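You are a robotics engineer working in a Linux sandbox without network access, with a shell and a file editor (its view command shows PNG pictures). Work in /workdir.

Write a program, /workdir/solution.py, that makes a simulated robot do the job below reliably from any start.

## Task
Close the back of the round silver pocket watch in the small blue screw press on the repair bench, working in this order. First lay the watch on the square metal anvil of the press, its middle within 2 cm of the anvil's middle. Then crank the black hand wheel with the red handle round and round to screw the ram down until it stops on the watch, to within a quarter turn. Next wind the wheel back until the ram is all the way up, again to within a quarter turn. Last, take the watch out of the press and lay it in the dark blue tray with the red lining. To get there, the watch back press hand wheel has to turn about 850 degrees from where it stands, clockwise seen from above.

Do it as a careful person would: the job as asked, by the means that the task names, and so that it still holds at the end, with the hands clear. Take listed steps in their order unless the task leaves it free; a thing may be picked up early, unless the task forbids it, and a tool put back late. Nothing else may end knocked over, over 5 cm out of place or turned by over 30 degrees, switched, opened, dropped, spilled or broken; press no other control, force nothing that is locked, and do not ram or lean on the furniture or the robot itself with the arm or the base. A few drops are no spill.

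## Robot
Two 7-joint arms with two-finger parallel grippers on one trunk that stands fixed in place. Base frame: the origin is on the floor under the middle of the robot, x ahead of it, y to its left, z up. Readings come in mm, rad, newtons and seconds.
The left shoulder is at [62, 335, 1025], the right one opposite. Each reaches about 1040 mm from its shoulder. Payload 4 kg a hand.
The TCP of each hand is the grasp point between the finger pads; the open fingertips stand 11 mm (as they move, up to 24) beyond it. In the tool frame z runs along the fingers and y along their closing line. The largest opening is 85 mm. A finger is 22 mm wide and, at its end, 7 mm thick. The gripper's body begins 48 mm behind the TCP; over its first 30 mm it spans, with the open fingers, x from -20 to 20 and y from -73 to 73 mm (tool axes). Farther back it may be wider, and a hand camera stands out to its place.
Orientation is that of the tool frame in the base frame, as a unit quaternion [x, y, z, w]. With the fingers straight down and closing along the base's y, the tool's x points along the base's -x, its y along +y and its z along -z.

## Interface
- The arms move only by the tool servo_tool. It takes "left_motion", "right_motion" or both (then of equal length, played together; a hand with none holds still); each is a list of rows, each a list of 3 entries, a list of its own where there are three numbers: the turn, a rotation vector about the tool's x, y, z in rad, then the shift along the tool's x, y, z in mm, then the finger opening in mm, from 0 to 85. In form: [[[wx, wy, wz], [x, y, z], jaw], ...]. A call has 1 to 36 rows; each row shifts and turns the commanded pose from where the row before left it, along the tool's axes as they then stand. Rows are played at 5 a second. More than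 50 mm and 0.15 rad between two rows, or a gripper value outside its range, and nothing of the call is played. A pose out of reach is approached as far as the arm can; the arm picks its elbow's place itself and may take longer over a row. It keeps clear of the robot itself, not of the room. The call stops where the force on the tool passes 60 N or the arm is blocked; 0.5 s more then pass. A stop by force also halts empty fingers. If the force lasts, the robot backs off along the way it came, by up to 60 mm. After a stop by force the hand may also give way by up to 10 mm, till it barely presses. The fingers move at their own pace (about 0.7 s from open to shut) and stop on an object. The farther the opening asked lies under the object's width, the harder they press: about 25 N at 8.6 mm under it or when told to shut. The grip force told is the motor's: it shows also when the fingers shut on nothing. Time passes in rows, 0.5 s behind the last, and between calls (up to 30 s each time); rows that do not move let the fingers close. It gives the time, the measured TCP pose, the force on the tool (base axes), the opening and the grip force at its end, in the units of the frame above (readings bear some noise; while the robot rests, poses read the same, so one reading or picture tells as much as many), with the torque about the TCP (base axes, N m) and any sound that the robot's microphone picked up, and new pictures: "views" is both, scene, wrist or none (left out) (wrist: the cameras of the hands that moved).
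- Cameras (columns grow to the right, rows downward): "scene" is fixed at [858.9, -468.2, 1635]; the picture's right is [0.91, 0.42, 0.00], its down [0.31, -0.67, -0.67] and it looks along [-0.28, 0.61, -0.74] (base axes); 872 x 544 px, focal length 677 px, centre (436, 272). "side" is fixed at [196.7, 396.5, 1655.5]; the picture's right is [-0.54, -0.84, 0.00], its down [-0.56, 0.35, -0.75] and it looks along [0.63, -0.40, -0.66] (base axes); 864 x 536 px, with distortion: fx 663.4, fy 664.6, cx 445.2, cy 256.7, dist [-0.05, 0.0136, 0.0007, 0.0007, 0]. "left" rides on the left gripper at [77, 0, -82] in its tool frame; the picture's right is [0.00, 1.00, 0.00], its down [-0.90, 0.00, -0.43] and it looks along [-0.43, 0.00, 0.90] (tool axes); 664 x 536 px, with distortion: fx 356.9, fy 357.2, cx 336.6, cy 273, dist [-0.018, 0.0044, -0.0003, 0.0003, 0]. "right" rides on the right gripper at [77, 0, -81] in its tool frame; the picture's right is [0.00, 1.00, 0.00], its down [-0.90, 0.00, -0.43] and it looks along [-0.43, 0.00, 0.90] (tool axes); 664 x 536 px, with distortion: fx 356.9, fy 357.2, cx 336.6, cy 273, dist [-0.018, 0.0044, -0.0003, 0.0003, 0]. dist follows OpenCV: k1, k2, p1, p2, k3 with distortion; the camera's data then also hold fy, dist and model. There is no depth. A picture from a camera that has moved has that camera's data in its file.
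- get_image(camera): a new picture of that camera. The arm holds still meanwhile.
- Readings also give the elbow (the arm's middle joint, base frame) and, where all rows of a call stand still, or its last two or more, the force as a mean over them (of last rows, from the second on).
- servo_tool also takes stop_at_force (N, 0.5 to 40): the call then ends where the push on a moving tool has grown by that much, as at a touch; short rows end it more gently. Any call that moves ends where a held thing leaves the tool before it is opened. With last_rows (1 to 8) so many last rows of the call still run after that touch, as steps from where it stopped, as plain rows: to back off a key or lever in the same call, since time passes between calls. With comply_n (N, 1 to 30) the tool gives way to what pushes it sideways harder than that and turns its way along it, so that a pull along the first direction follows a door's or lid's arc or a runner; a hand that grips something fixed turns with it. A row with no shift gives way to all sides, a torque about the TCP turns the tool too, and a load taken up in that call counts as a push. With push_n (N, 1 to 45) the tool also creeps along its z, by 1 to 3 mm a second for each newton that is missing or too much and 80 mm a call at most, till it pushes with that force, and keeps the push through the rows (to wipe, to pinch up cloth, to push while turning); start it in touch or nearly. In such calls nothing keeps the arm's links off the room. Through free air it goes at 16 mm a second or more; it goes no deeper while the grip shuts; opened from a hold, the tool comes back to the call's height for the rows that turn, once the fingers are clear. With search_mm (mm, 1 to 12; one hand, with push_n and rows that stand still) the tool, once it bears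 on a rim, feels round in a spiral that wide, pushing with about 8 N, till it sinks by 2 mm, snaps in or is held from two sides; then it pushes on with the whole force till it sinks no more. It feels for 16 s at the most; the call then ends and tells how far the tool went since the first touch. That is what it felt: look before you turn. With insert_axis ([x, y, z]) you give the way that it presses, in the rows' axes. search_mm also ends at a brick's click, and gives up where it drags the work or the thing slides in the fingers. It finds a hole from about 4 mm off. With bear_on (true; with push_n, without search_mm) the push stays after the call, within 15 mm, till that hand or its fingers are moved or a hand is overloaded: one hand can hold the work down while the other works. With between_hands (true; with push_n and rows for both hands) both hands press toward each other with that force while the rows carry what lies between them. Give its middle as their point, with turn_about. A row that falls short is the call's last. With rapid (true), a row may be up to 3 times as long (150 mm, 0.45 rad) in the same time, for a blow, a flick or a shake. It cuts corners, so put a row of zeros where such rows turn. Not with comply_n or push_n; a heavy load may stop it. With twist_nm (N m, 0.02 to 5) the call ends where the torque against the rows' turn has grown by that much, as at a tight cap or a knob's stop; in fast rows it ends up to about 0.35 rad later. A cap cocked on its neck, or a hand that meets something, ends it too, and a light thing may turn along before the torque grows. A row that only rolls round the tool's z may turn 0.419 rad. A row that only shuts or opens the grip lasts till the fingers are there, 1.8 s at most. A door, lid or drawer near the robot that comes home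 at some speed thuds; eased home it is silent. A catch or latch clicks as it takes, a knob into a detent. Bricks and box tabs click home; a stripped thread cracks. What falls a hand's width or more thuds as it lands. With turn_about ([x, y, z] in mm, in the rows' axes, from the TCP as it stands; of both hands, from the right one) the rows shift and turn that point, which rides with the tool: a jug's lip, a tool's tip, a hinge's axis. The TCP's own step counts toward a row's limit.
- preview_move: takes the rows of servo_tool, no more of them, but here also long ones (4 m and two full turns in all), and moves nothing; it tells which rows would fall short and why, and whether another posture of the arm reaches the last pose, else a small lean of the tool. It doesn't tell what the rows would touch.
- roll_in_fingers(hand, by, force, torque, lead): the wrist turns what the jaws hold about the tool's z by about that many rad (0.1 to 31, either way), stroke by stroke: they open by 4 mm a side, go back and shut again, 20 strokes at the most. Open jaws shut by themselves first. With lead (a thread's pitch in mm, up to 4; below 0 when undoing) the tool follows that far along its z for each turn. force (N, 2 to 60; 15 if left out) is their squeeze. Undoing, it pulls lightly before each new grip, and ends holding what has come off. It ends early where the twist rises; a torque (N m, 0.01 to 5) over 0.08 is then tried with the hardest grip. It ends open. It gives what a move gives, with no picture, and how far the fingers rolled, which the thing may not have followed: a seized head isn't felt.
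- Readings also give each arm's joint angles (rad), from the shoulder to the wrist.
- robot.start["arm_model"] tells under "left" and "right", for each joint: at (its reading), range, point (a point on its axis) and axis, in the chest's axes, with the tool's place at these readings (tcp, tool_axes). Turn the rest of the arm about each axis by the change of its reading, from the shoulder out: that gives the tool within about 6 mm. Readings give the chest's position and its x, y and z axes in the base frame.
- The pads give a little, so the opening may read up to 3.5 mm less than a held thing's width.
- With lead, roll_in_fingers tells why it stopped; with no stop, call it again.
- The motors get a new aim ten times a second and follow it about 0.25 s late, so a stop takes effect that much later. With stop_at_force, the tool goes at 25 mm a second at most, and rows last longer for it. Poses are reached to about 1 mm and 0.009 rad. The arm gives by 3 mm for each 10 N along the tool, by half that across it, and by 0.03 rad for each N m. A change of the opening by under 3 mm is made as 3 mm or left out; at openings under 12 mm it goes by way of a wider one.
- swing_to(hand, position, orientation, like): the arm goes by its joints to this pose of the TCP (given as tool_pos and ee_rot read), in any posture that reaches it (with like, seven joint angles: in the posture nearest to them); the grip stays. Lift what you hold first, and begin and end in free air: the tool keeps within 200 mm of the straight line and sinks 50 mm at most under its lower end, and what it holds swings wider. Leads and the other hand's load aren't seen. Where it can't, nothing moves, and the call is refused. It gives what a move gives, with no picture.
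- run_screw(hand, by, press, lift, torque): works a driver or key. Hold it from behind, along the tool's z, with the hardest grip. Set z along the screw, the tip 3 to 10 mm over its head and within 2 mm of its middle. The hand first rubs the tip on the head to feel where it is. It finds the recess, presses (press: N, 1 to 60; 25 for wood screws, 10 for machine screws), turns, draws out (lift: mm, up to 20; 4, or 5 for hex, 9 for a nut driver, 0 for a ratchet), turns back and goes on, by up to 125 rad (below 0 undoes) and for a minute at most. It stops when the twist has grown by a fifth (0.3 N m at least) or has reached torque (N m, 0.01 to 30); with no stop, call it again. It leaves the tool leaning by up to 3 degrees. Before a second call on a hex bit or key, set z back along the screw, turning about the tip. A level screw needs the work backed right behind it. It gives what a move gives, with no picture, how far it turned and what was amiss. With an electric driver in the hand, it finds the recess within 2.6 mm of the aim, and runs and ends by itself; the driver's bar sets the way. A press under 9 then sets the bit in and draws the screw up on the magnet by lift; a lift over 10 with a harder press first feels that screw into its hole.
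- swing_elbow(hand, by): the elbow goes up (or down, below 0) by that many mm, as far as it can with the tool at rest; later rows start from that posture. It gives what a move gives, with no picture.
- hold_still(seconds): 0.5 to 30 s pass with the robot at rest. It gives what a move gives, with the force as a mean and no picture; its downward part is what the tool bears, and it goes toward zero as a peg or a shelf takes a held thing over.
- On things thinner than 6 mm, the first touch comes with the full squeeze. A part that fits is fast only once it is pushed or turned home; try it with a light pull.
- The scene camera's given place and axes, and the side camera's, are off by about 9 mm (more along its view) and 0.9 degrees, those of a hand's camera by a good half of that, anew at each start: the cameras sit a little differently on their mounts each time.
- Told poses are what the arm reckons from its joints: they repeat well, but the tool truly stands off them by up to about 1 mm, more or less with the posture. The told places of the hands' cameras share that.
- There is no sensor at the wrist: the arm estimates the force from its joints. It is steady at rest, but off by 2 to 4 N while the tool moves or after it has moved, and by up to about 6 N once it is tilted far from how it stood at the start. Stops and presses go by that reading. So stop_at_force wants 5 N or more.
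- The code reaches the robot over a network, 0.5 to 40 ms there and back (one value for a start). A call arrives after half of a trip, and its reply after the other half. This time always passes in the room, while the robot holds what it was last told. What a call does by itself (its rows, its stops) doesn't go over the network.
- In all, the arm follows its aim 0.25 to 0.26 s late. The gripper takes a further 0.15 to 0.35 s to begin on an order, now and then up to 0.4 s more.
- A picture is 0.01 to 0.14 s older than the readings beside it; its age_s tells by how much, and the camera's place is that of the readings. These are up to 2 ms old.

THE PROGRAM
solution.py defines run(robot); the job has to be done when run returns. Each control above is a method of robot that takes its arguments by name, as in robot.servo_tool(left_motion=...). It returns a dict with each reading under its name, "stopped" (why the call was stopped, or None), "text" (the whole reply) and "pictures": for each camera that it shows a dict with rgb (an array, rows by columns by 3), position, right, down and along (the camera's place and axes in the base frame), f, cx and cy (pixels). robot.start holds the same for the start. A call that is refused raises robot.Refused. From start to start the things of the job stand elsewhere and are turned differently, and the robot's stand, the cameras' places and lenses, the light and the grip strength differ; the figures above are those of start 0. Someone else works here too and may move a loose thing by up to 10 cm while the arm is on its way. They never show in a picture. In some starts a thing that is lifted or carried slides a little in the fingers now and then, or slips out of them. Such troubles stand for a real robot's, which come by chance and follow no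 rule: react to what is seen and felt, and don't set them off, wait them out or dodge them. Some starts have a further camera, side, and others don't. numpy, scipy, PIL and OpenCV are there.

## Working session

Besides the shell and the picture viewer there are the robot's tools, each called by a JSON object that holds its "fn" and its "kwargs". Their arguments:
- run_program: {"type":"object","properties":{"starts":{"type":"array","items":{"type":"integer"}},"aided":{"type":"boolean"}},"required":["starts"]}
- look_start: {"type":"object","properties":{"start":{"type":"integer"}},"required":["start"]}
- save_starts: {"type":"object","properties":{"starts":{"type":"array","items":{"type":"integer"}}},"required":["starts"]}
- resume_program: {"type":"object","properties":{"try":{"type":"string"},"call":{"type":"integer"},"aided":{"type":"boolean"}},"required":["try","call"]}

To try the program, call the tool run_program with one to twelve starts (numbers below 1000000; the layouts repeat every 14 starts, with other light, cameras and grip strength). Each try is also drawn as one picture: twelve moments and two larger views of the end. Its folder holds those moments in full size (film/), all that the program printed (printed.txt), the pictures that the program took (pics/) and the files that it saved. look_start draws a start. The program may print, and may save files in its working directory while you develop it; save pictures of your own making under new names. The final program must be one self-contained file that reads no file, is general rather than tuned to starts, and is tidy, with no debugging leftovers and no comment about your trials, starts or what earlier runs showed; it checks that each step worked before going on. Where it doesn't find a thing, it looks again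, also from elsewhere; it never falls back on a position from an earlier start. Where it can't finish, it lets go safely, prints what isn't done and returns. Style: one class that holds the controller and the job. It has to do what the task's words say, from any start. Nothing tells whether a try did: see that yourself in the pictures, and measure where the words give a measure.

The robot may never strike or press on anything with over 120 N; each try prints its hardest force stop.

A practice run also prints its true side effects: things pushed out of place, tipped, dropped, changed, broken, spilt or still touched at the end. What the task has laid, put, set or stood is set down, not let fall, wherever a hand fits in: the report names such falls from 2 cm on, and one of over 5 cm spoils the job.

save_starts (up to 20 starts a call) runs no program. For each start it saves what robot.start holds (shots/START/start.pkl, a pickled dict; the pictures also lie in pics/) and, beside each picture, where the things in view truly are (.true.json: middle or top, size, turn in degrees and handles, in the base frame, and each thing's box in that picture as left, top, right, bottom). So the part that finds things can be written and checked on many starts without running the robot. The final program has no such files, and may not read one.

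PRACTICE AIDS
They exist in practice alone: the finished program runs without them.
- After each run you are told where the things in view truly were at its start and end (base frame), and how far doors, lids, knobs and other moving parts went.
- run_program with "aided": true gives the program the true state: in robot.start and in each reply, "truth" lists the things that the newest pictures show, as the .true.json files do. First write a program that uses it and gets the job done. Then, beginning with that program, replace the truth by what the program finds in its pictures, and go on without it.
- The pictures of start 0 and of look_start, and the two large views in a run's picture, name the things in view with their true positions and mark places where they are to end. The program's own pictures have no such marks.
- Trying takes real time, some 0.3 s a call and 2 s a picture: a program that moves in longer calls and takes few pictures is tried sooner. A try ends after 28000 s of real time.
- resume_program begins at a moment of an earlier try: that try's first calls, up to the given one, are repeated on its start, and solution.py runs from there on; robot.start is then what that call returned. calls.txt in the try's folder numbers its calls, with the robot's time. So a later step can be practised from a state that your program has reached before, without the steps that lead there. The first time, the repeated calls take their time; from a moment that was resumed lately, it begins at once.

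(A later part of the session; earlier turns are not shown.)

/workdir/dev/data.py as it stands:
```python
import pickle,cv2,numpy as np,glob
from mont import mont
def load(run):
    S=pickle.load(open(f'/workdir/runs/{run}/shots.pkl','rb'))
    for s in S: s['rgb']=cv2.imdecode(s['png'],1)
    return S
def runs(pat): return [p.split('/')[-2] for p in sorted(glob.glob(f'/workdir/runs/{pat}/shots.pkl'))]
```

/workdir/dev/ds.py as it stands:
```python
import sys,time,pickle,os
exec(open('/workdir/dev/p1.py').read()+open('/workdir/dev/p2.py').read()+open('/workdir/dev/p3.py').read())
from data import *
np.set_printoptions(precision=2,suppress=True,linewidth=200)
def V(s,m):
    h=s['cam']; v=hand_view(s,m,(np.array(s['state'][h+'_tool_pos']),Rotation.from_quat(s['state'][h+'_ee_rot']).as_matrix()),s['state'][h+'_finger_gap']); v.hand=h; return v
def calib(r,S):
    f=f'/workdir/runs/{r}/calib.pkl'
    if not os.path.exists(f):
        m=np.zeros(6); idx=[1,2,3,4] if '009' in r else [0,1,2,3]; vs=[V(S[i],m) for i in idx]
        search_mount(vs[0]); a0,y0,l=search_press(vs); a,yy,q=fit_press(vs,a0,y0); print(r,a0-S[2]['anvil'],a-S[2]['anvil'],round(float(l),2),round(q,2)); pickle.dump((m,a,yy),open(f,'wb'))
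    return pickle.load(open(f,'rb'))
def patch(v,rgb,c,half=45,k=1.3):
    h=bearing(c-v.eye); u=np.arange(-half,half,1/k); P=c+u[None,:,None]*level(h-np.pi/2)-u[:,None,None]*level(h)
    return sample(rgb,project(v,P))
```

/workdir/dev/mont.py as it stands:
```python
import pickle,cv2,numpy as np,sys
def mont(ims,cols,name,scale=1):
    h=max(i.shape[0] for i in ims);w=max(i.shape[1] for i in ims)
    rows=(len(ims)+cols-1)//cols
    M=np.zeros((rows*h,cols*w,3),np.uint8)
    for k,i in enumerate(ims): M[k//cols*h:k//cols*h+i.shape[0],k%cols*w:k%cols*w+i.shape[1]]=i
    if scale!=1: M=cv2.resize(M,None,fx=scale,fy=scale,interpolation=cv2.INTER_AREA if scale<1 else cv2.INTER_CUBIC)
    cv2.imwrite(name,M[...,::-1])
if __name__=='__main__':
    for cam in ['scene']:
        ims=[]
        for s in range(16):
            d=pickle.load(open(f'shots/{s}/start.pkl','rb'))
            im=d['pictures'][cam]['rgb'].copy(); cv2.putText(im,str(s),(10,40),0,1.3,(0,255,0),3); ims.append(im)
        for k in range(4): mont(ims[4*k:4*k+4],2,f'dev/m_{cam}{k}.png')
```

```bash
cd /workdir; ls; ls runs | tail -30; ls runs/015_start8; cat dev/rj.py dev/sp.py; cat runs/015_start4/calls.txt | head -80
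```

```text
dev
pics
runs
shots
solution.py
start0
010_start103
011_start104
011_start105
011_start106
011_start107
011_start108
011_start109
011_start110
011_start111
012_start105
012_start108
012_start110
012_start112
012_start113
012_start114
013_start0
013_start1
013_start2
013_start5
013_start6
013_start7
014_start0
014_start2
014_start6
014_start7
015_start1
015_start13
015_start3
015_start4
015_start8
calls.txt
film
film.png
log.txt
pics
printed.txt
shots.pkl
solution.py
from ds import *
import ds; exec(open('p4.py').read()+open('p5.py').read(),vars(ds))
def rejob(r,i=None):
    """the job as it stood at picture i of a run"""
    S=load(runs('*'+r)[-1]); i=i or [k for k,s in enumerate(S) if s['tray']][0]; s=S[i]
    start=pickle.load(open('../shots/0/start.pkl','rb')); J=ds.WatchPressJob(SimpleNamespace(start=start))
    J.anvil,J.yaw,J.hand,J.tray,J.palettes,J.state=s['anvil'],s['yaw'],s['cam'],s['tray'],s['pal'],s['state']; J.mounts[J.hand]=s['mount']
    J.views=[V(t,s['mount']) for t in S[:i] if 'survey' in t['tag'] or 'find_tray' in t['tag']]; J.aim=J.pose()
    return J,S
import sys
from data import *
# sp.py cols run:i,j,k ...
ims=[]
for a in sys.argv[2:]:
    r,l=a.split(':'); S=load(runs('*'+r)[-1]); ims+=[S[int(i)]['rgb'] for i in l.split(',')]
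mont(ims,int(sys.argv[1]),'a.png')
1 5.0 s swing_to
2 5.7 s servo_tool
3 8.6 s swing_to
4 12.2 s swing_to
5 20.3 s swing_to
6 21.6 s swing_to
7 21.6 s get_image
8 22.8 s servo_tool
9 24.4 s swing_to
10 24.4 s get_image
11 25.2 s servo_tool
12 26.8 s swing_to
13 26.8 s get_image
14 27.6 s servo_tool
15 29.6 s swing_to
16 29.6 s get_image
17 34.5 s servo_tool
18 36.9 s swing_to
19 42.7 s swing_to
20 46.2 s swing_to
21 47.5 s servo_tool
22 48.3 s servo_tool
23 48.3 s get_image
24 49.5 s servo_tool
25 49.5 s get_image
26 51.3 s servo_tool
27 52.0 s servo_tool
28 52.0 s get_image
29 54.0 s servo_tool
30 54.0 s get_image
31 56.4 s servo_tool
32 57.9 s servo_tool
33 60.1 s servo_tool
34 62.5 s servo_tool
35 62.6 s get_image
36 67.6 s servo_tool
37 69.5 s servo_tool
38 70.2 s servo_tool
39 71.9 s servo_tool
40 74.7 s servo_tool
41 74.7 s get_image
42 75.8 s servo_tool
43 75.8 s get_image
44 77.5 s servo_tool
45 78.2 s servo_tool
46 78.2 s get_image
47 79.7 s servo_tool
48 79.7 s get_image
49 84.4 s servo_tool
50 86.3 s servo_tool
51 91.5 s servo_tool
52 94.8 s servo_tool
53 94.8 s get_image
54 97.0 s servo_tool
55 97.0 s get_image
56 98.5 s servo_tool
57 98.5 s get_image
58 102.3 s servo_tool
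59 103.1 s servo_tool
60 104.6 s servo_tool
61 106.5 s servo_tool
62 106.5 s get_image
63 106.8 s get_image
64 108.4 s servo_tool
65 111.4 s swing_to
```

```bash
cd /workdir; cat runs/015_start13/log.txt | dev/sh_ 170; cat runs/015_start13/printed.txt
```

```text
5.2 find_press/use_hand/swing SWING l [363, 334, 1185] F [0, 0, 0] g 85.1 0.1 
5.9 find_press/use_hand/survey/overlook/change_posture/rise r [315, -206, 1248] F [0, 0, 0] g 85.1 0.1 
12.0 find_press/use_hand/survey/overlook/change_posture/fold/swing SWING r [546, -224, 1212] F [2, 1, -1] g 85.1 0.0 
19.9 find_press/use_hand/survey/overlook/change_posture/fold/swing SWING r [561, -217, 1259] F [1, -1, 0] g 85.1 0.0 
21.0 find_press/use_hand/survey/overlook/change_posture/swing SWING r [581, -216, 1164] F [0, 0, 0] g 85.1 0.0 
 pic 0 right find_press/use_hand/survey/overlook [([712.0, -179.0, 848.0], 105.0, 0)]
22.2 find_press/use_hand/survey/overlook/change_posture/rise r [581, -215, 1165] F [0, 0, 0] g 85.1 0.1 
24.6 find_press/use_hand/survey/overlook/change_posture/swing SWING r [658, -75, 1112] F [1, 0, 1] g 85.1 0.0 
 pic 1 right find_press/use_hand/survey/overlook [([712.0, -179.0, 848.0], 105.0, 0)]
26.2 find_press/use_hand/survey/overlook/change_posture/rise r [658, -74, 1112] F [0, 0, 0] g 85.1 0.1 
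27.8 find_press/use_hand/survey/overlook/change_posture/swing SWING r [710, -308, 1112] F [1, 1, 0] g 85.1 0.1 
 pic 2 right find_press/use_hand/survey/overlook [([712.0, -179.0, 848.0], 105.0, 0)]
28.6 find_press/use_hand/survey/overlook/change_posture/rise r [710, -308, 1112] F [1, 1, -1] g 85.1 0.1 
30.3 find_press/use_hand/survey/overlook/change_posture/swing SWING r [787, -168, 1047] F [1, 0, 0] g 85.1 0.0 
 pic 3 right find_press/use_hand/survey/overlook [([712.0, -179.0, 848.0], 105.0, 0)]
 -> survey (([ 945.6, -133.1, 869.4]), -44.3, ([ 6.2, -7.7, -6.8, -0.1, -0.3, -0. ]))
 -> see_tray None
32.9 find_tray/look_round/overlook/change_posture/rise r [757, -175, 1091] F [0, 1, 1] g 85.1 0.0 
35.3 find_tray/look_round/overlook/change_posture/swing SWING r [723, -156, 1102] F [2, 1, 0] g 85.1 0.2 
 pic 4 right find_tray/look_round/overlook [([712.0, -179.0, 848.0], 105.0, 0)]
 -> see_tray None
36.3 find_tray/look_round/overlook/change_posture/rise r [723, -156, 1102] F [2, 1, 0] g 85.1 0.0 
38.1 find_tray/look_round/overlook/change_posture/swing SWING r [575, -229, 1102] F [2, 1, 0] g 85.1 0.0 
 pic 5 right find_tray/look_round/overlook [([712.0, -179.0, 848.0], 105.0, 0)]
 -> see_tray None
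39.1 find_tray/look_round/overlook/change_posture/rise r [575, -229, 1102] F [2, 1, 0] g 85.1 0.0 
41.9 find_tray/look_round/overlook/change_posture/swing SWING r [800, -36, 1101] F [1, 0, 1] g 85.1 0.1 
 pic 6 right find_tray/look_round/overlook [([712.0, -179.0, 848.0], 105.0, 0)]
 -> see_tray None
42.9 find_tray/look_round/overlook/change_posture/rise r [801, -37, 1101] F [1, 0, 1] g 85.1 0.1 
45.5 find_tray/look_round/overlook/change_posture/swing SWING r [508, -312, 1101] F [2, 2, 0] g 85.1 0.1 
 pic 7 right find_tray/look_round/overlook [([712.0, -179.0, 848.0], 105.0, 0)]
 -> see_tray (middle=([ 606.1, -371.9, 845.4]), yaw=-0.56)
 -> see_watch (foot=([ 712.8, -180.1, 841.4]), bow=3.40)
 -> plan_carry ('right', [30, 30])
52.9 travel r [665, -192, 974] F [0, 1, 0] g 62.4 0.1 
53.6 pick r [664, -193, 974] F [0, 0, 0] g 62.4 0.0 
 pic 8 right pick [([712.0, -179.0, 848.0], 105.0, 0)]
 -> see_watch (foot=([ 712. , -179.1, 841.4]), bow=3.40)
54.7 pick r [664, -193, 974] F [0, 0, 0] g 62.4 0.0 
 pic 9 right find_watch/look_round [([712.0, -179.0, 848.0], 105.0, 0)]
 -> see_watch (foot=([ 712.1, -179.3, 841.4]), bow=3.40)
 -> plan_carry ('right', [30, 30])
56.3 travel r [706, -177, 974] F [0, 2, -1] g 62.4 0.0 
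57.0 pick r [706, -177, 974] F [0, 1, -1] g 62.4 0.0 
 pic 10 right pick [([712.0, -179.0, 848.0], 105.0, 0)]
 -> see_watch (foot=([ 712.1, -179.3, 841.4]), bow=3.40)
58.9 pick r [706, -177, 888] F [2, 2, 0] g 62.4 0.1 
 pic 11 right pick [([712.0, -179.0, 848.0], 105.0, 0)]
 -> see_watch (foot=([ 711.9, -179.6, 841.4]), bow=3.40)
61.2 pick r [706, -177, 864] F [0, 1, 0] g 62.0 0.1 
62.9 pick/set_jaw r [706, -177, 864] F [0, 1, 1] g 47.5 22.5 
65.2 pick r [706, -178, 902] F [0, 1, -1] g 47.5 23.0 
67.5 put_on_anvil r [833, -103, 902] F [1, 2, -1] g 47.5 23.0 
 pic 12 right put_on_anvil/slide_in_fingers [([841.0, -105.0, 886.0], 105.0, 8)]
 -> slide_in_fingers -1.2782177175404539
72.7 put_on_anvil r [936, -129, 901] F [-2, 2, -2] g 47.2 23.0 
74.6 put_on_anvil/set_down r [936, -131, 894] F [0, 2, 3] g 47.2 22.7 
76.1 put_on_anvil/set_down r [936, -132, 895] F [0, 2, -2] g 47.2 22.7 
78.4 put_on_anvil/set_down/set_jaw r [936, -131, 894] F [0, 2, -1] g 62.0 0.0 
81.2 withdraw r [824, -103, 906] F [2, 2, 0] g 62.0 0.1 
 pic 13 right find_watch/look_round [([941.0, -133.0, 876.0], 113.0, 0)]
 -> see_watch (foot=([ 939.4, -132.4, 869.4]), bow=None)
82.2 travel r [825, -103, 903] F [1, 2, 0] g 62.0 0.0 
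 pic 14 right find_watch/look_round [([941.0, -133.0, 876.0], 113.0, 0)]
 -> see_watch (foot=([ 938.9, -132.6, 869.4]), bow=None)
 -> plan_carry ('right', [30, -10])
83.6 travel r [818, -102, 902] F [2, 1, 0] g 62.0 0.1 
84.4 pick r [818, -102, 902] F [2, 2, 0] g 62.0 0.0 
 pic 15 right pick [([941.0, -133.0, 876.0], 113.0, 0)]
 -> see_watch (foot=([ 939.1, -132.4, 869.4]), bow=None)
85.8 pick r [871, -116, 897] F [0, 1, -1] g 62.0 0.0 
 pic 16 right pick [([941.0, -133.0, 876.0], 113.0, 0)]
 -> see_watch (foot=([ 939.9, -132.6, 869.4]), bow=None)
90.4 pick r [931, -131, 890] F [2, 2, 0] g 62.0 0.0 
92.0 pick/set_jaw r [931, -131, 890] F [1, 2, 0] g 46.9 23.2 
97.2 pick r [829, -104, 902] F [2, 2, 0] g 46.9 23.2 
101.5 put_in_tray r [495, -247, 903] F [1, 3, -1] g 46.9 22.7 
 pic 17 right put_in_tray [([499.0, -254.0, 882.0], 74.0, 6)]
 -> see_tray (middle=([ 603.3, -369.1, 845.4]), yaw=-0.56)
103.4 put_in_tray r [548, -331, 902] F [1, 3, -2] g 46.9 22.7 
 pic 18 right put_in_tray [([554.0, -336.0, 882.0], 94.0, 6)]
 -> see_tray (middle=([ 603.3, -369.1, 845.4]), yaw=-0.56)
105.0 put_in_tray r [597, -365, 901] F [0, 3, -1] g 46.9 23.0 
 pic 19 right put_in_tray [([604.0, -370.0, 881.0], 94.0, 6)]
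 -> see_tray (middle=([ 603.3, -369.1, 845.4]), yaw=-0.56)
109.3 put_in_tray/set_down r [596, -364, 873] F [0, 1, 0] g 46.9 23.0 STOP r18 touch
110.0 put_in_tray/set_down r [596, -365, 873] F [0, 1, 0] g 46.9 22.4 
111.6 put_in_tray/set_down/set_jaw r [596, -365, 873] F [0, 1, 0] g 62.0 0.1 
113.5 withdraw r [597, -364, 977] F [1, 2, -2] g 62.0 0.1 
 pic 20 right find_watch/look_round [([604.0, -370.0, 852.0], 94.0, 0)]
 -> see_watch (foot=([ 604. , -369.3, 845.4]), bow=3.22)
 pic 21 right find_tray/look_round [([604.0, -370.0, 852.0], 94.0, 0)]
 -> see_tray (middle=([ 603.3, -369.1, 845.4]), yaw=-0.56)
115.5 stand_clear/rise r [572, -347, 1091] F [1, 2, -2] g 62.0 0.1 
118.4 stand_clear/fold/swing SWING r [556, -242, 1228] F [1, -1, -2] g 62.0 0.0 
plan ['tray', -100, 0]
Done: lay the watch on the anvil
Done: screw the ram down onto the watch
Done: wind the ram all the way up
Done: lay the watch in the tray
cpu 13
```

View /workdir/runs/015_start13/film.png

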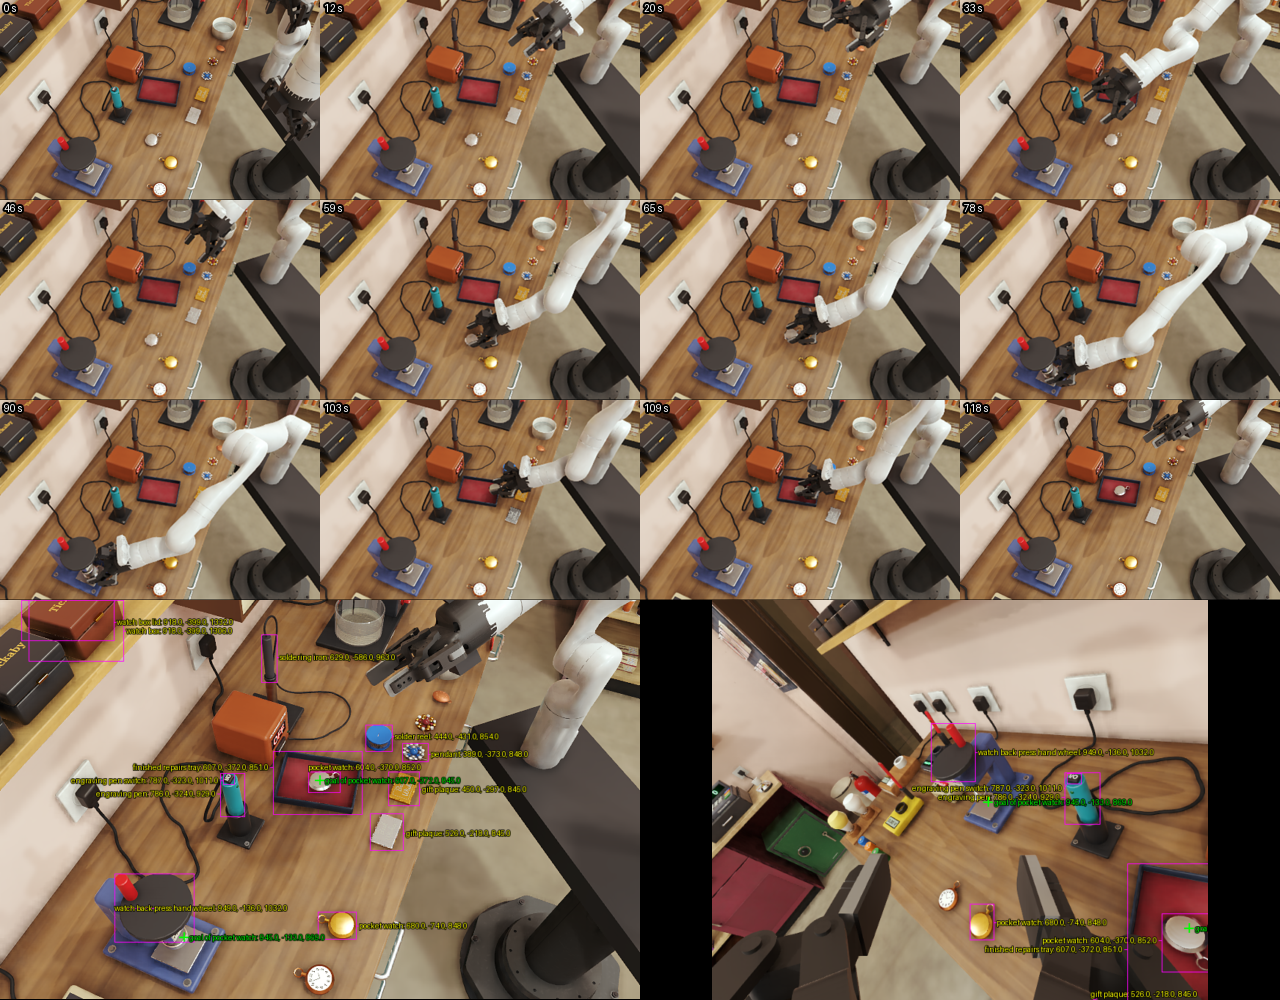

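```bash
cd /workdir/dev; cat data.py ds.py; cat > t17.py <<'E'
from data import *
for r in ['015_start13','015_start8','015_start4','014_start7']:
    S=load(runs('*'+r)[-1]); print(r)
    for i,s in enumerate(S):
        w=[t for t in s['truth'] or [] if 'wheel' in t['name']]
        print(i,s['tag'][-40:],[{k:v for k,v in t.items() if k not in('name','box','size')} for t in w])
E
python t17.py | cut -c1-260 | head -60
```

```text
import pickle,cv2,numpy as np,glob
from mont import mont
def load(run):
    S=pickle.load(open(f'/workdir/runs/{run}/shots.pkl','rb'))
    for s in S: s['rgb']=cv2.imdecode(s['png'],1)
    return S
def runs(pat): return [p.split('/')[-2] for p in sorted(glob.glob(f'/workdir/runs/{pat}/shots.pkl'))]
import sys,time,pickle,os
exec(open('/workdir/dev/p1.py').read()+open('/workdir/dev/p2.py').read()+open('/workdir/dev/p3.py').read())
from data import *
np.set_printoptions(precision=2,suppress=True,linewidth=200)
def V(s,m):
    h=s['cam']; v=hand_view(s,m,(np.array(s['state'][h+'_tool_pos']),Rotation.from_quat(s['state'][h+'_ee_rot']).as_matrix()),s['state'][h+'_finger_gap']); v.hand=h; return v
def calib(r,S):
    f=f'/workdir/runs/{r}/calib.pkl'
    if not os.path.exists(f):
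        m=np.zeros(6); idx=[1,2,3,4] if '009' in r else [0,1,2,3]; vs=[V(S[i],m) for i in idx]
        search_mount(vs[0]); a0,y0,l=search_press(vs); a,yy,q=fit_press(vs,a0,y0); print(r,a0-S[2]['anvil'],a-S[2]['anvil'],round(float(l),2),round(q,2)); pickle.dump((m,a,yy),open(f,'wb'))
    return pickle.load(open(f,'rb'))
def patch(v,rgb,c,half=45,k=1.3):
    h=bearing(c-v.eye); u=np.arange(-half,half,1/k); P=c+u[None,:,None]*level(h-np.pi/2)-u[:,None,None]*level(h)
    return sample(rgb,project(v,P))
015_start13
0 find_press/use_hand/survey/overlook [{'centre': [948.0, -136.0, 1032.0], 'handles': [[973.0, -161.0, 1061.0]], 'moves': 'turns', 'axis': [0.0, 0.0, -1.0], 'pivot': [945.0, -133.0, 1023.0], 'now': 180.0, 'shut_open': [0.0, 1300.0]}]
1 find_press/use_hand/survey/overlook [{'centre': [948.0, -136.0, 1032.0], 'handles': [[973.0, -161.0, 1061.0]], 'moves': 'turns', 'axis': [0.0, 0.0, -1.0], 'pivot': [945.0, -133.0, 1023.0], 'now': 180.0, 'shut_open': [0.0, 1300.0]}]
2 find_press/use_hand/survey/overlook [{'centre': [948.0, -136.0, 1032.0], 'handles': [[973.0, -161.0, 1061.0]], 'moves': 'turns', 'axis': [0.0, 0.0, -1.0], 'pivot': [945.0, -133.0, 1023.0], 'now': 180.0, 'shut_open': [0.0, 1300.0]}]
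3 find_press/use_hand/survey/overlook [{'centre': [948.0, -136.0, 1032.0], 'handles': [[973.0, -161.0, 1061.0]], 'moves': 'turns', 'axis': [0.0, 0.0, -1.0], 'pivot': [945.0, -133.0, 1023.0], 'now': 180.0, 'shut_open': [0.0, 1300.0]}]
4 load_press/find_tray/look_round/overlook [{'centre': [948.0, -136.0, 1032.0], 'handles': [[973.0, -161.0, 1061.0]], 'moves': 'turns', 'axis': [0.0, 0.0, -1.0], 'pivot': [945.0, -133.0, 1023.0], 'now': 180.0, 'shut_open': [0.0, 1300.0]}]
5 load_press/find_tray/look_round/overlook [{'centre': [948.0, -136.0, 1032.0], 'handles': [[973.0, -161.0, 1061.0]], 'moves': 'turns', 'axis': [0.0, 0.0, -1.0], 'pivot': [945.0, -133.0, 1023.0], 'now': 180.0, 'shut_open': [0.0, 1300.0]}]
6 load_press/find_tray/look_round/overlook [{'centre': [948.0, -136.0, 1032.0], 'handles': [[973.0, -161.0, 1061.0]], 'moves': 'turns', 'axis': [0.0, 0.0, -1.0], 'pivot': [945.0, -133.0, 1023.0], 'now': 180.0, 'shut_open': [0.0, 1300.0]}]
7 load_press/find_tray/look_round/overlook [{'centre': [948.0, -136.0, 1032.0], 'handles': [[973.0, -161.0, 1061.0]], 'moves': 'turns', 'axis': [0.0, 0.0, -1.0], 'pivot': [945.0, -133.0, 1023.0], 'now': 180.0, 'shut_open': [0.0, 1300.0]}]
8 load_press/carry/pick [{'centre': [948.0, -136.0, 1032.0], 'handles': [[973.0, -161.0, 1061.0]], 'moves': 'turns', 'axis': [0.0, 0.0, -1.0], 'pivot': [945.0, -133.0, 1023.0], 'now': 180.0, 'shut_open': [0.0, 1300.0]}]
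9 load_press/find_watch/look_round [{'centre': [948.0, -136.0, 1032.0], 'handles': [[973.0, -161.0, 1061.0]], 'moves': 'turns', 'axis': [0.0, 0.0, -1.0], 'pivot': [945.0, -133.0, 1023.0], 'now': 180.0, 'shut_open': [0.0, 1300.0]}]
10 load_press/carry/pick [{'centre': [948.0, -136.0, 1032.0], 'handles': [[973.0, -161.0, 1061.0]], 'moves': 'turns', 'axis': [0.0, 0.0, -1.0], 'pivot': [945.0, -133.0, 1023.0], 'now': 180.0, 'shut_open': [0.0, 1300.0]}]
11 load_press/carry/pick [{'centre': [948.0, -136.0, 1032.0], 'handles': [[973.0, -161.0, 1061.0]], 'moves': 'turns', 'axis': [0.0, 0.0, -1.0], 'pivot': [945.0, -133.0, 1023.0], 'now': 180.0, 'shut_open': [0.0, 1300.0]}]
12 ress/carry/put_on_anvil/slide_in_fingers [{'centre': [948.0, -136.0, 1032.0], 'handles': [[973.0, -161.0, 1061.0]], 'moves': 'turns', 'axis': [0.0, 0.0, -1.0], 'pivot': [945.0, -133.0, 1023.0], 'now': 180.0, 'shut_open': [0.0, 1300.0]}]
13 load_press/find_watch/look_round [{'centre': [949.0, -136.0, 1032.0], 'handles': [[973.0, -160.0, 1061.0]], 'moves': 'turns', 'axis': [0.0, 0.0, -1.0], 'pivot': [945.0, -133.0, 1023.0], 'now': 179.4, 'shut_open': [0.0, 1300.0]}]
14 unload_press/find_watch/look_round [{'centre': [949.0, -136.0, 1032.0], 'handles': [[973.0, -160.0, 1061.0]], 'moves': 'turns', 'axis': [0.0, 0.0, -1.0], 'pivot': [945.0, -133.0, 1023.0], 'now': 179.4, 'shut_open': [0.0, 1300.0]}]
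15 unload_press/carry/pick [{'centre': [949.0, -136.0, 1032.0], 'handles': [[973.0, -160.0, 1061.0]], 'moves': 'turns', 'axis': [0.0, 0.0, -1.0], 'pivot': [945.0, -133.0, 1023.0], 'now': 179.4, 'shut_open': [0.0, 1300.0]}]
16 unload_press/carry/pick [{'centre': [949.0, -136.0, 1032.0], 'handles': [[973.0, -160.0, 1061.0]], 'moves': 'turns', 'axis': [0.0, 0.0, -1.0], 'pivot': [945.0, -133.0, 1023.0], 'now': 179.4, 'shut_open': [0.0, 1300.0]}]
17 unload_press/carry/put_in_tray [{'centre': [949.0, -136.0, 1032.0], 'handles': [[973.0, -160.0, 1061.0]], 'moves': 'turns', 'axis': [0.0, 0.0, -1.0], 'pivot': [945.0, -133.0, 1023.0], 'now': 179.4, 'shut_open': [0.0, 1300.0]}]
18 unload_press/carry/put_in_tray [{'centre': [949.0, -136.0, 1032.0], 'handles': [[973.0, -160.0, 1061.0]], 'moves': 'turns', 'axis': [0.0, 0.0, -1.0], 'pivot': [945.0, -133.0, 1023.0], 'now': 179.4, 'shut_open': [0.0, 1300.0]}]
19 unload_press/carry/put_in_tray [{'centre': [949.0, -136.0, 1032.0], 'handles': [[973.0, -160.0, 1061.0]], 'moves': 'turns', 'axis': [0.0, 0.0, -1.0], 'pivot': [945.0, -133.0, 1023.0], 'now': 179.4, 'shut_open': [0.0, 1300.0]}]
20 unload_press/find_watch/look_round [{'centre': [949.0, -136.0, 1032.0], 'handles': [[973.0, -160.0, 1061.0]], 'moves': 'turns', 'axis': [0.0, 0.0, -1.0], 'pivot': [945.0, -133.0, 1023.0], 'now': 179.4, 'shut_open': [0.0, 1300.0]}]
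21 unload_press/find_tray/look_round [{'centre': [949.0, -136.0, 1032.0], 'handles': [[973.0, -160.0, 1061.0]], 'moves': 'turns', 'axis': [0.0, 0.0, -1.0], 'pivot': [945.0, -133.0, 1023.0], 'now': 179.4, 'shut_open': [0.0, 1300.0]}]
015_start8
0 find_press/use_hand/survey/overlook [{'centre': [936.0, -273.0, 1047.0], 'handles': [[958.0, -300.0, 1076.0]], 'moves': 'turns', 'axis': [0.0, 0.0, -1.0], 'pivot': [933.0, -268.0, 1038.0], 'now': 180.0, 'shut_open': [0.0, 1300.0]}]
1 find_press/use_hand/survey/overlook [{'centre': [936.0, -273.0, 1047.0], 'handles': [[958.0, -300.0, 1076.0]], 'moves': 'turns', 'axis': [0.0, 0.0, -1.0], 'pivot': [933.0, -268.0, 1038.0], 'now': 180.0, 'shut_open': [0.0, 1300.0]}]
2 find_press/use_hand/survey/overlook [{'centre': [936.0, -273.0, 1047.0], 'handles': [[958.0, -300.0, 1076.0]], 'moves': 'turns', 'axis': [0.0, 0.0, -1.0], 'pivot': [933.0, -268.0, 1038.0], 'now': 180.0, 'shut_open': [0.0, 1300.0]}]
3 find_press/use_hand/survey/overlook [{'centre': [936.0, -273.0, 1047.0], 'handles': [[958.0, -300.0, 1076.0]], 'moves': 'turns', 'axis': [0.0, 0.0, -1.0], 'pivot': [933.0, -268.0, 1038.0], 'now': 180.0, 'shut_open': [0.0, 1300.0]}]
4 load_press/carry/pick [{'centre': [936.0, -273.0, 1047.0], 'handles': [[958.0, -300.0, 1076.0]], 'moves': 'turns', 'axis': [0.0, 0.0, -1.0], 'pivot': [933.0, -268.0, 1038.0], 'now': 180.0, 'shut_open': [0.0, 1300.0]}]
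5 load_press/carry/pick [{'centre': [936.0, -273.0, 1047.0], 'handles': [[958.0, -300.0, 1076.0]], 'moves': 'turns', 'axis': [0.0, 0.0, -1.0], 'pivot': [933.0, -268.0, 1038.0], 'now': 180.0, 'shut_open': [0.0, 1300.0]}]
6 ress/carry/put_on_anvil/slide_in_fingers [{'centre': [936.0, -273.0, 1047.0], 'handles': [[958.0, -300.0, 1076.0]], 'moves': 'turns', 'axis': [0.0, 0.0, -1.0], 'pivot': [933.0, -268.0, 1038.0], 'now': 180.0, 'shut_open': [0.0, 1300.0]}]
7 load_press/find_watch/look_round [{'centre': [937.0, -273.0, 1047.0], 'handles': [[958.0, -299.0, 1076.0]], 'moves': 'turns', 'axis': [0.0, 0.0, -1.0], 'pivot': [933.0, -268.0, 1038.0], 'now': 178.9, 'shut_open': [0.0, 1300.0]}]
8 unload_press/find_watch/look_round [{'centre': [937.0, -273.0, 1047.0], 'handles': [[958.0, -299.0, 1076.0]], 'moves': 'turns', 'axis': [0.0, 0.0, -1.0], 'pivot': [933.0, -268.0, 1038.0], 'now': 178.9, 'shut_open': [0.0, 1300.0]}]
9 unload_press/carry/pick [{'centre': [937.0, -273.0, 1047.0], 'handles': [[958.0, -299.0, 1076.0]], 'moves': 'turns', 'axis': [0.0, 0.0, -1.0], 'pivot': [933.0, -268.0, 1038.0], 'now': 178.9, 'shut_open': [0.0, 1300.0]}]
10 unload_press/carry/pick [{'centre': [937.0, -273.0, 1047.0], 'handles': [[958.0, -299.0, 1076.0]], 'moves': 'turns', 'axis': [0.0, 0.0, -1.0], 'pivot': [933.0, -268.0, 1038.0], 'now': 178.9, 'shut_open': [0.0, 1300.0]}]
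11 unload_press/find_watch/look_round [{'centre': [937.0, -273.0, 1047.0], 'handles': [[958.0, -299.0, 1076.0]], 'moves': 'turns', 'axis': [0.0, 0.0, -1.0], 'pivot': [933.0, -268.0, 1038.0], 'now': 178.9, 'shut_open': [0.0, 1300.0]}]
12 oad_press/find_watch/look_round/overlook [{'centre': [937.0, -273.0, 1047.0], 'handles': [[958.0, -299.0, 1076.0]], 'moves': 'turns', 'axis': [0.0, 0.0, -1.0], 'pivot': [933.0, -268.0, 1038.0], 'now': 178.9, 'shut_open': [0.0, 1300.0]}]
13 oad_press/find_watch/look_round/overlook [{'centre': [937.0, -273.0, 1047.0], 'handles': [[958.0, -299.0, 1076.0]], 'moves': 'turns', 'axis': [0.0, 0.0, -1.0], 'pivot': [933.0, -268.0, 1038.0], 'now': 178.9, 'shut_open': [0.0, 1300.0]}]
14 oad_press/find_watch/look_round/overlook [{'centre': [937.0, -273.0, 1047.0], 'handles': [[958.0, -299.0, 1076.0]], 'moves': 'turns', 'axis': [0.0, 0.0, -1.0], 'pivot': [933.0, -268.0, 1038.0], 'now': 178.9, 'shut_open': [0.0, 1300.0]}]
15 oad_press/find_watch/look_round/overlook [{'centre': [937.0, -273.0, 1047.0], 'handles': [[958.0, -299.0, 1076.0]], 'moves': 'turns', 'axis': [0.0, 0.0, -1.0], 'pivot': [933.0, -268.0, 1038.0], 'now': 178.9, 'shut_open': [0.0, 1300.0]}]
16 oad_press/find_watch/look_round/overlook [{'centre': [937.0, -273.0, 1047.0], 'handles': [[958.0, -299.0, 1076.0]], 'moves': 'turns', 'axis': [0.0, 0.0, -1.0], 'pivot': [933.0, -268.0, 1038.0], 'now': 178.9, 'shut_open': [0.0, 1300.0]}]
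17 oad_press/find_watch/look_round/overlook [{'centre': [937.0, -273.0, 1047.0], 'handles': [[958.0, -299.0, 1076.0]], 'moves': 'turns', 'axis': [0.0, 0.0, -1.0], 'pivot': [933.0, -268.0, 1038.0], 'now': 178.9, 'shut_open': [0.0, 1300.0]}]
18 oad_press/find_watch/look_round/overlook [{'centre': [937.0, -273.0, 1047.0], 'handles': [[958.0, -299.0, 1076.0]], 'moves': 'turns', 'axis': [0.0, 0.0, -1.0], 'pivot': [933.0, -268.0, 1038.0], 'now': 178.9, 'shut_open': [0.0, 1300.0]}]
015_start4
0 find_press/use_hand/survey/overlook [{'centre': [840.0, 255.0, 1032.0], 'handles': [[874.0, 252.0, 1061.0]], 'moves': 'turns', 'axis': [0.0, 0.0, -1.0], 'pivot': [834.0, 256.0, 1023.0], 'now': 180.0, 'shut_open': [0.0, 1300.0]}]
1 find_press/use_hand/survey/overlook [{'centre': [840.0, 255.0, 1032.0], 'handles': [[874.0, 252.0, 1061.0]], 'moves': 'turns', 'axis': [0.0, 0.0, -1.0], 'pivot': [834.0, 256.0, 1023.0], 'now': 180.0, 'shut_open': [0.0, 1300.0]}]
2 find_press/use_hand/survey/overlook [{'centre': [840.0, 255.0, 1032.0], 'handles': [[874.0, 252.0, 1061.0]], 'moves': 'turns', 'axis': [0.0, 0.0, -1.0], 'pivot': [834.0, 256.0, 1023.0], 'now': 180.0, 'shut_open': [0.0, 1300.0]}]
3 find_press/use_hand/survey/overlook [{'centre': [840.0, 255.0, 1032.0], 'handles': [[874.0, 252.0, 1061.0]], 'moves': 'turns', 'axis': [0.0, 0.0, -1.0], 'pivot': [834.0, 256.0, 1023.0], 'now': 180.0, 'shut_open': [0.0, 1300.0]}]
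4 load_press/carry/pick [{'centre': [840.0, 255.0, 1032.0], 'handles': [[874.0, 252.0, 1061.0]], 'moves': 'turns', 'axis': [0.0, 0.0, -1.0], 'pivot': [834.0, 256.0, 1023.0], 'now': 180.0, 'shut_open': [0.0, 1300.0]}]
5 load_press/find_watch/look_round [{'centre': [840.0, 255.0, 1032.0], 'handles': [[874.0, 252.0, 1061.0]], 'moves': 'turns', 'axis': [0.0, 0.0, -1.0], 'pivot': [834.0, 256.0, 1023.0], 'now': 180.0, 'shut_open': [0.0, 1300.0]}]
6 load_press/carry/pick [{'centre': [840.0, 255.0, 1032.0], 'handles': [[874.0, 252.0, 1061.0]], 'moves': 'turns', 'axis': [0.0, 0.0, -1.0], 'pivot': [834.0, 256.0, 1023.0], 'now': 180.0, 'shut_open': [0.0, 1300.0]}]
7 load_press/carry/pick [{'centre': [840.0, 255.0, 1032.0], 'handles': [[874.0, 252.0, 1061.0]], 'moves': 'turns', 'axis': [0.0, 0.0, -1.0], 'pivot': [834.0, 256.0, 1023.0], 'now': 180.0, 'shut_open': [0.0, 1300.0]}]
8 ress/carry/put_on_anvil/slide_in_fingers [{'centre': [840.0, 255.0, 1032.0], 'handles': [[874.0, 252.0, 1061.0]], 'moves': 'turns', 'axis': [0.0, 0.0, -1.0], 'pivot': [834.0, 256.0, 1023.0], 'now': 180.0, 'shut_open': [0.0, 1300.0]}]
9 load_press/find_watch/look_round [{'centre': [840.0, 256.0, 1032.0], 'handles': [[874.0, 252.0, 1061.0]], 'moves': 'turns', 'axis': [0.0, 0.0, -1.0], 'pivot': [834.0, 256.0, 1023.0], 'now': 179.8, 'shut_open': [0.0, 1300.0]}]
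10 unload_press/find_watch/look_round [{'centre': [840.0, 256.0, 1032.0], 'handles': [[874.0, 252.0, 1061.0]], 'moves': 'turns', 'axis': [0.0, 0.0, -1.0], 'pivot': [834.0, 256.0, 1023.0], 'now': 179.8, 'shut_open': [0.0, 1300.0]}]
11 unload_press/carry/pick [{'centre': [840.0, 256.0, 1032.0], 'handles': [[874.0, 252.0, 1061.0]], 'moves': 'turns', 'axis': [0.0, 0.0, -1.0], 'pivot': [834.0, 256.0, 1023.0], 'now': 179.8, 'shut_open': [0.0, 1300.0]}]
12 unload_press/carry/pick [{'centre': [840.0, 256.0, 1032.0], 'handles': [[874.0, 252.0, 1061.0]], 'moves': 'turns', 'axis': [0.0, 0.0, -1.0], 'pivot': [834.0, 256.0, 1023.0], 'now': 179.8, 'shut_open': [0.0, 1300.0]}]
13 unload_press/carry/put_in_tray [{'centre': [840.0, 256.0, 1032.0], 'handles': [[874.0, 252.0, 1061.0]], 'moves': 'turns', 'axis': [0.0, 0.0, -1.0], 'pivot': [834.0, 256.0, 1023.0], 'now': 179.8, 'shut_open': [0.0, 1300.0]}]
14 unload_press/carry/put_in_tray [{'centre': [840.0, 256.0, 1032.0], 'handles': [[874.0, 252.0, 1061.0]], 'moves': 'turns', 'axis': [0.0, 0.0, -1.0], 'pivot': [834.0, 256.0, 1023.0], 'now': 179.8, 'shut_open': [0.0, 1300.0]}]
15 unload_press/carry/put_in_tray [{'centre': [840.0, 256.0, 1032.0], 'handles': [[874.0, 252.0, 1061.0]], 'moves': 'turns', 'axis': [0.0, 0.0, -1.0], 'pivot': [834.0, 256.0, 1023.0], 'now': 179.8, 'shut_open': [0.0, 1300.0]}]
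```

```bash
cd /workdir/dev; cat ../runs/015_start8/log.txt | ./sh_ 170 | tail -45; python sp.py 2 015_start8:11,12,13,14
```

```text
 pic 10 right pick [([934.0, -269.0, 891.0], 94.0, 0)]
 -> see_watch (foot=([ 934.3, -268.9, 882.4]), bow=None)
75.3 pick r [925, -265, 904] F [0, -1, -2] g 62.5 0.1 
77.0 pick/set_jaw r [925, -265, 905] F [0, -1, -1] g 48.1 31.0 
82.2 pick r [827, -226, 916] F [1, -1, 0] g 48.1 31.0 
84.2 put_in_tray r [718, -254, 915] F [2, 0, 0] g 48.1 30.7 
85.7 put_in_tray r [718, -254, 916] F [2, 0, 0] g 56.3 0.0 
86.5 put_in_tray r [718, -254, 928] F [2, 0, 0] g 56.3 0.0 
88.0 put_in_tray r [718, -254, 928] F [1, 0, 0] g 32.4 0.1 
89.7 withdraw/set_jaw r [718, -254, 928] F [1, 0, 0] g 62.5 0.1 
91.2 withdraw r [717, -254, 990] F [0, -1, -1] g 62.5 0.0 
 pic 11 right find_watch/look_round [([763.0, -253.0, 880.0], 156.0, 90)]
 -> see_watch None
92.9 find_watch/look_round/overlook/change_posture/rise r [688, -242, 1104] F [1, 0, -1] g 85.1 0.1 
96.4 find_watch/look_round/overlook/change_posture/fold/swing SWING r [558, -307, 1217] F [2, -1, -1] g 85.1 0.1 
100.4 find_watch/look_round/overlook/change_posture/fold/swing SWING r [556, -294, 1212] F [0, 0, 0] g 85.1 0.0 
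102.4 find_watch/look_round/overlook/change_posture/swing SWING r [711, -259, 1114] F [1, -1, 0] g 85.1 0.0 
 pic 12 right find_watch/look_round/overlook [([763.0, -253.0, 880.0], 156.0, 90)]
 -> see_watch None
103.6 find_watch/look_round/overlook/change_posture/rise r [711, -259, 1114] F [1, -1, 1] g 85.1 0.1 
105.3 find_watch/look_round/overlook/change_posture/swing SWING r [567, -311, 1114] F [0, 0, 1] g 85.1 0.0 
 pic 13 right find_watch/look_round/overlook [([763.0, -253.0, 880.0], 156.0, 90)]
 -> see_watch None
106.9 find_watch/look_round/overlook/change_posture/rise r [567, -311, 1114] F [0, 0, 1] g 85.1 0.1 
109.3 find_watch/look_round/overlook/change_posture/swing SWING r [803, -152, 1114] F [1, -1, 0] g 85.1 0.1 
 pic 14 right find_watch/look_round/overlook [([763.0, -253.0, 880.0], 156.0, 90)]
 -> see_watch None
111.2 find_watch/look_round/overlook/change_posture/rise r [803, -153, 1114] F [1, -1, 0] g 85.1 0.1 
113.7 find_watch/look_round/overlook/change_posture/swing SWING r [490, -385, 1114] F [-1, -1, 0] g 85.1 0.1 
 pic 15 right find_watch/look_round/overlook [([763.0, -253.0, 880.0], 156.0, 90)]
 -> see_watch None
115.7 find_watch/look_round/overlook/change_posture/rise r [490, -385, 1114] F [-1, 0, 0] g 85.1 0.0 
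117.7 find_watch/look_round/overlook/change_posture/swing SWING r [559, -194, 1114] F [1, -1, -1] g 85.1 0.1 
 pic 16 right find_watch/look_round/overlook [([763.0, -253.0, 880.0], 156.0, 90)]
 -> see_watch None
119.9 find_watch/look_round/overlook/change_posture/rise r [559, -194, 1114] F [1, -1, -1] g 85.1 0.1 
122.7 find_watch/look_round/overlook/change_posture/swing SWING r [421, -464, 1114] F [0, 0, -1] g 85.1 0.0 
 pic 17 right find_watch/look_round/overlook [([763.0, -253.0, 880.0], 156.0, 90)]
 -> see_watch None
124.9 find_watch/look_round/overlook/change_posture/rise r [422, -464, 1114] F [0, 0, 0] g 85.1 0.0 
128.1 find_watch/look_round/overlook/change_posture/swing SWING r [659, -357, 1114] F [0, -1, 1] g 85.1 0.1 
 pic 18 right find_watch/look_round/overlook [([763.0, -253.0, 880.0], 156.0, 90)]
 -> see_watch None
130.2 stand_clear/rise r [659, -357, 1114] F [0, -1, 1] g 85.1 0.1 
132.0 stand_clear/fold/swing SWING r [556, -295, 1213] F [1, 0, 0] g 85.1 0.0 
```

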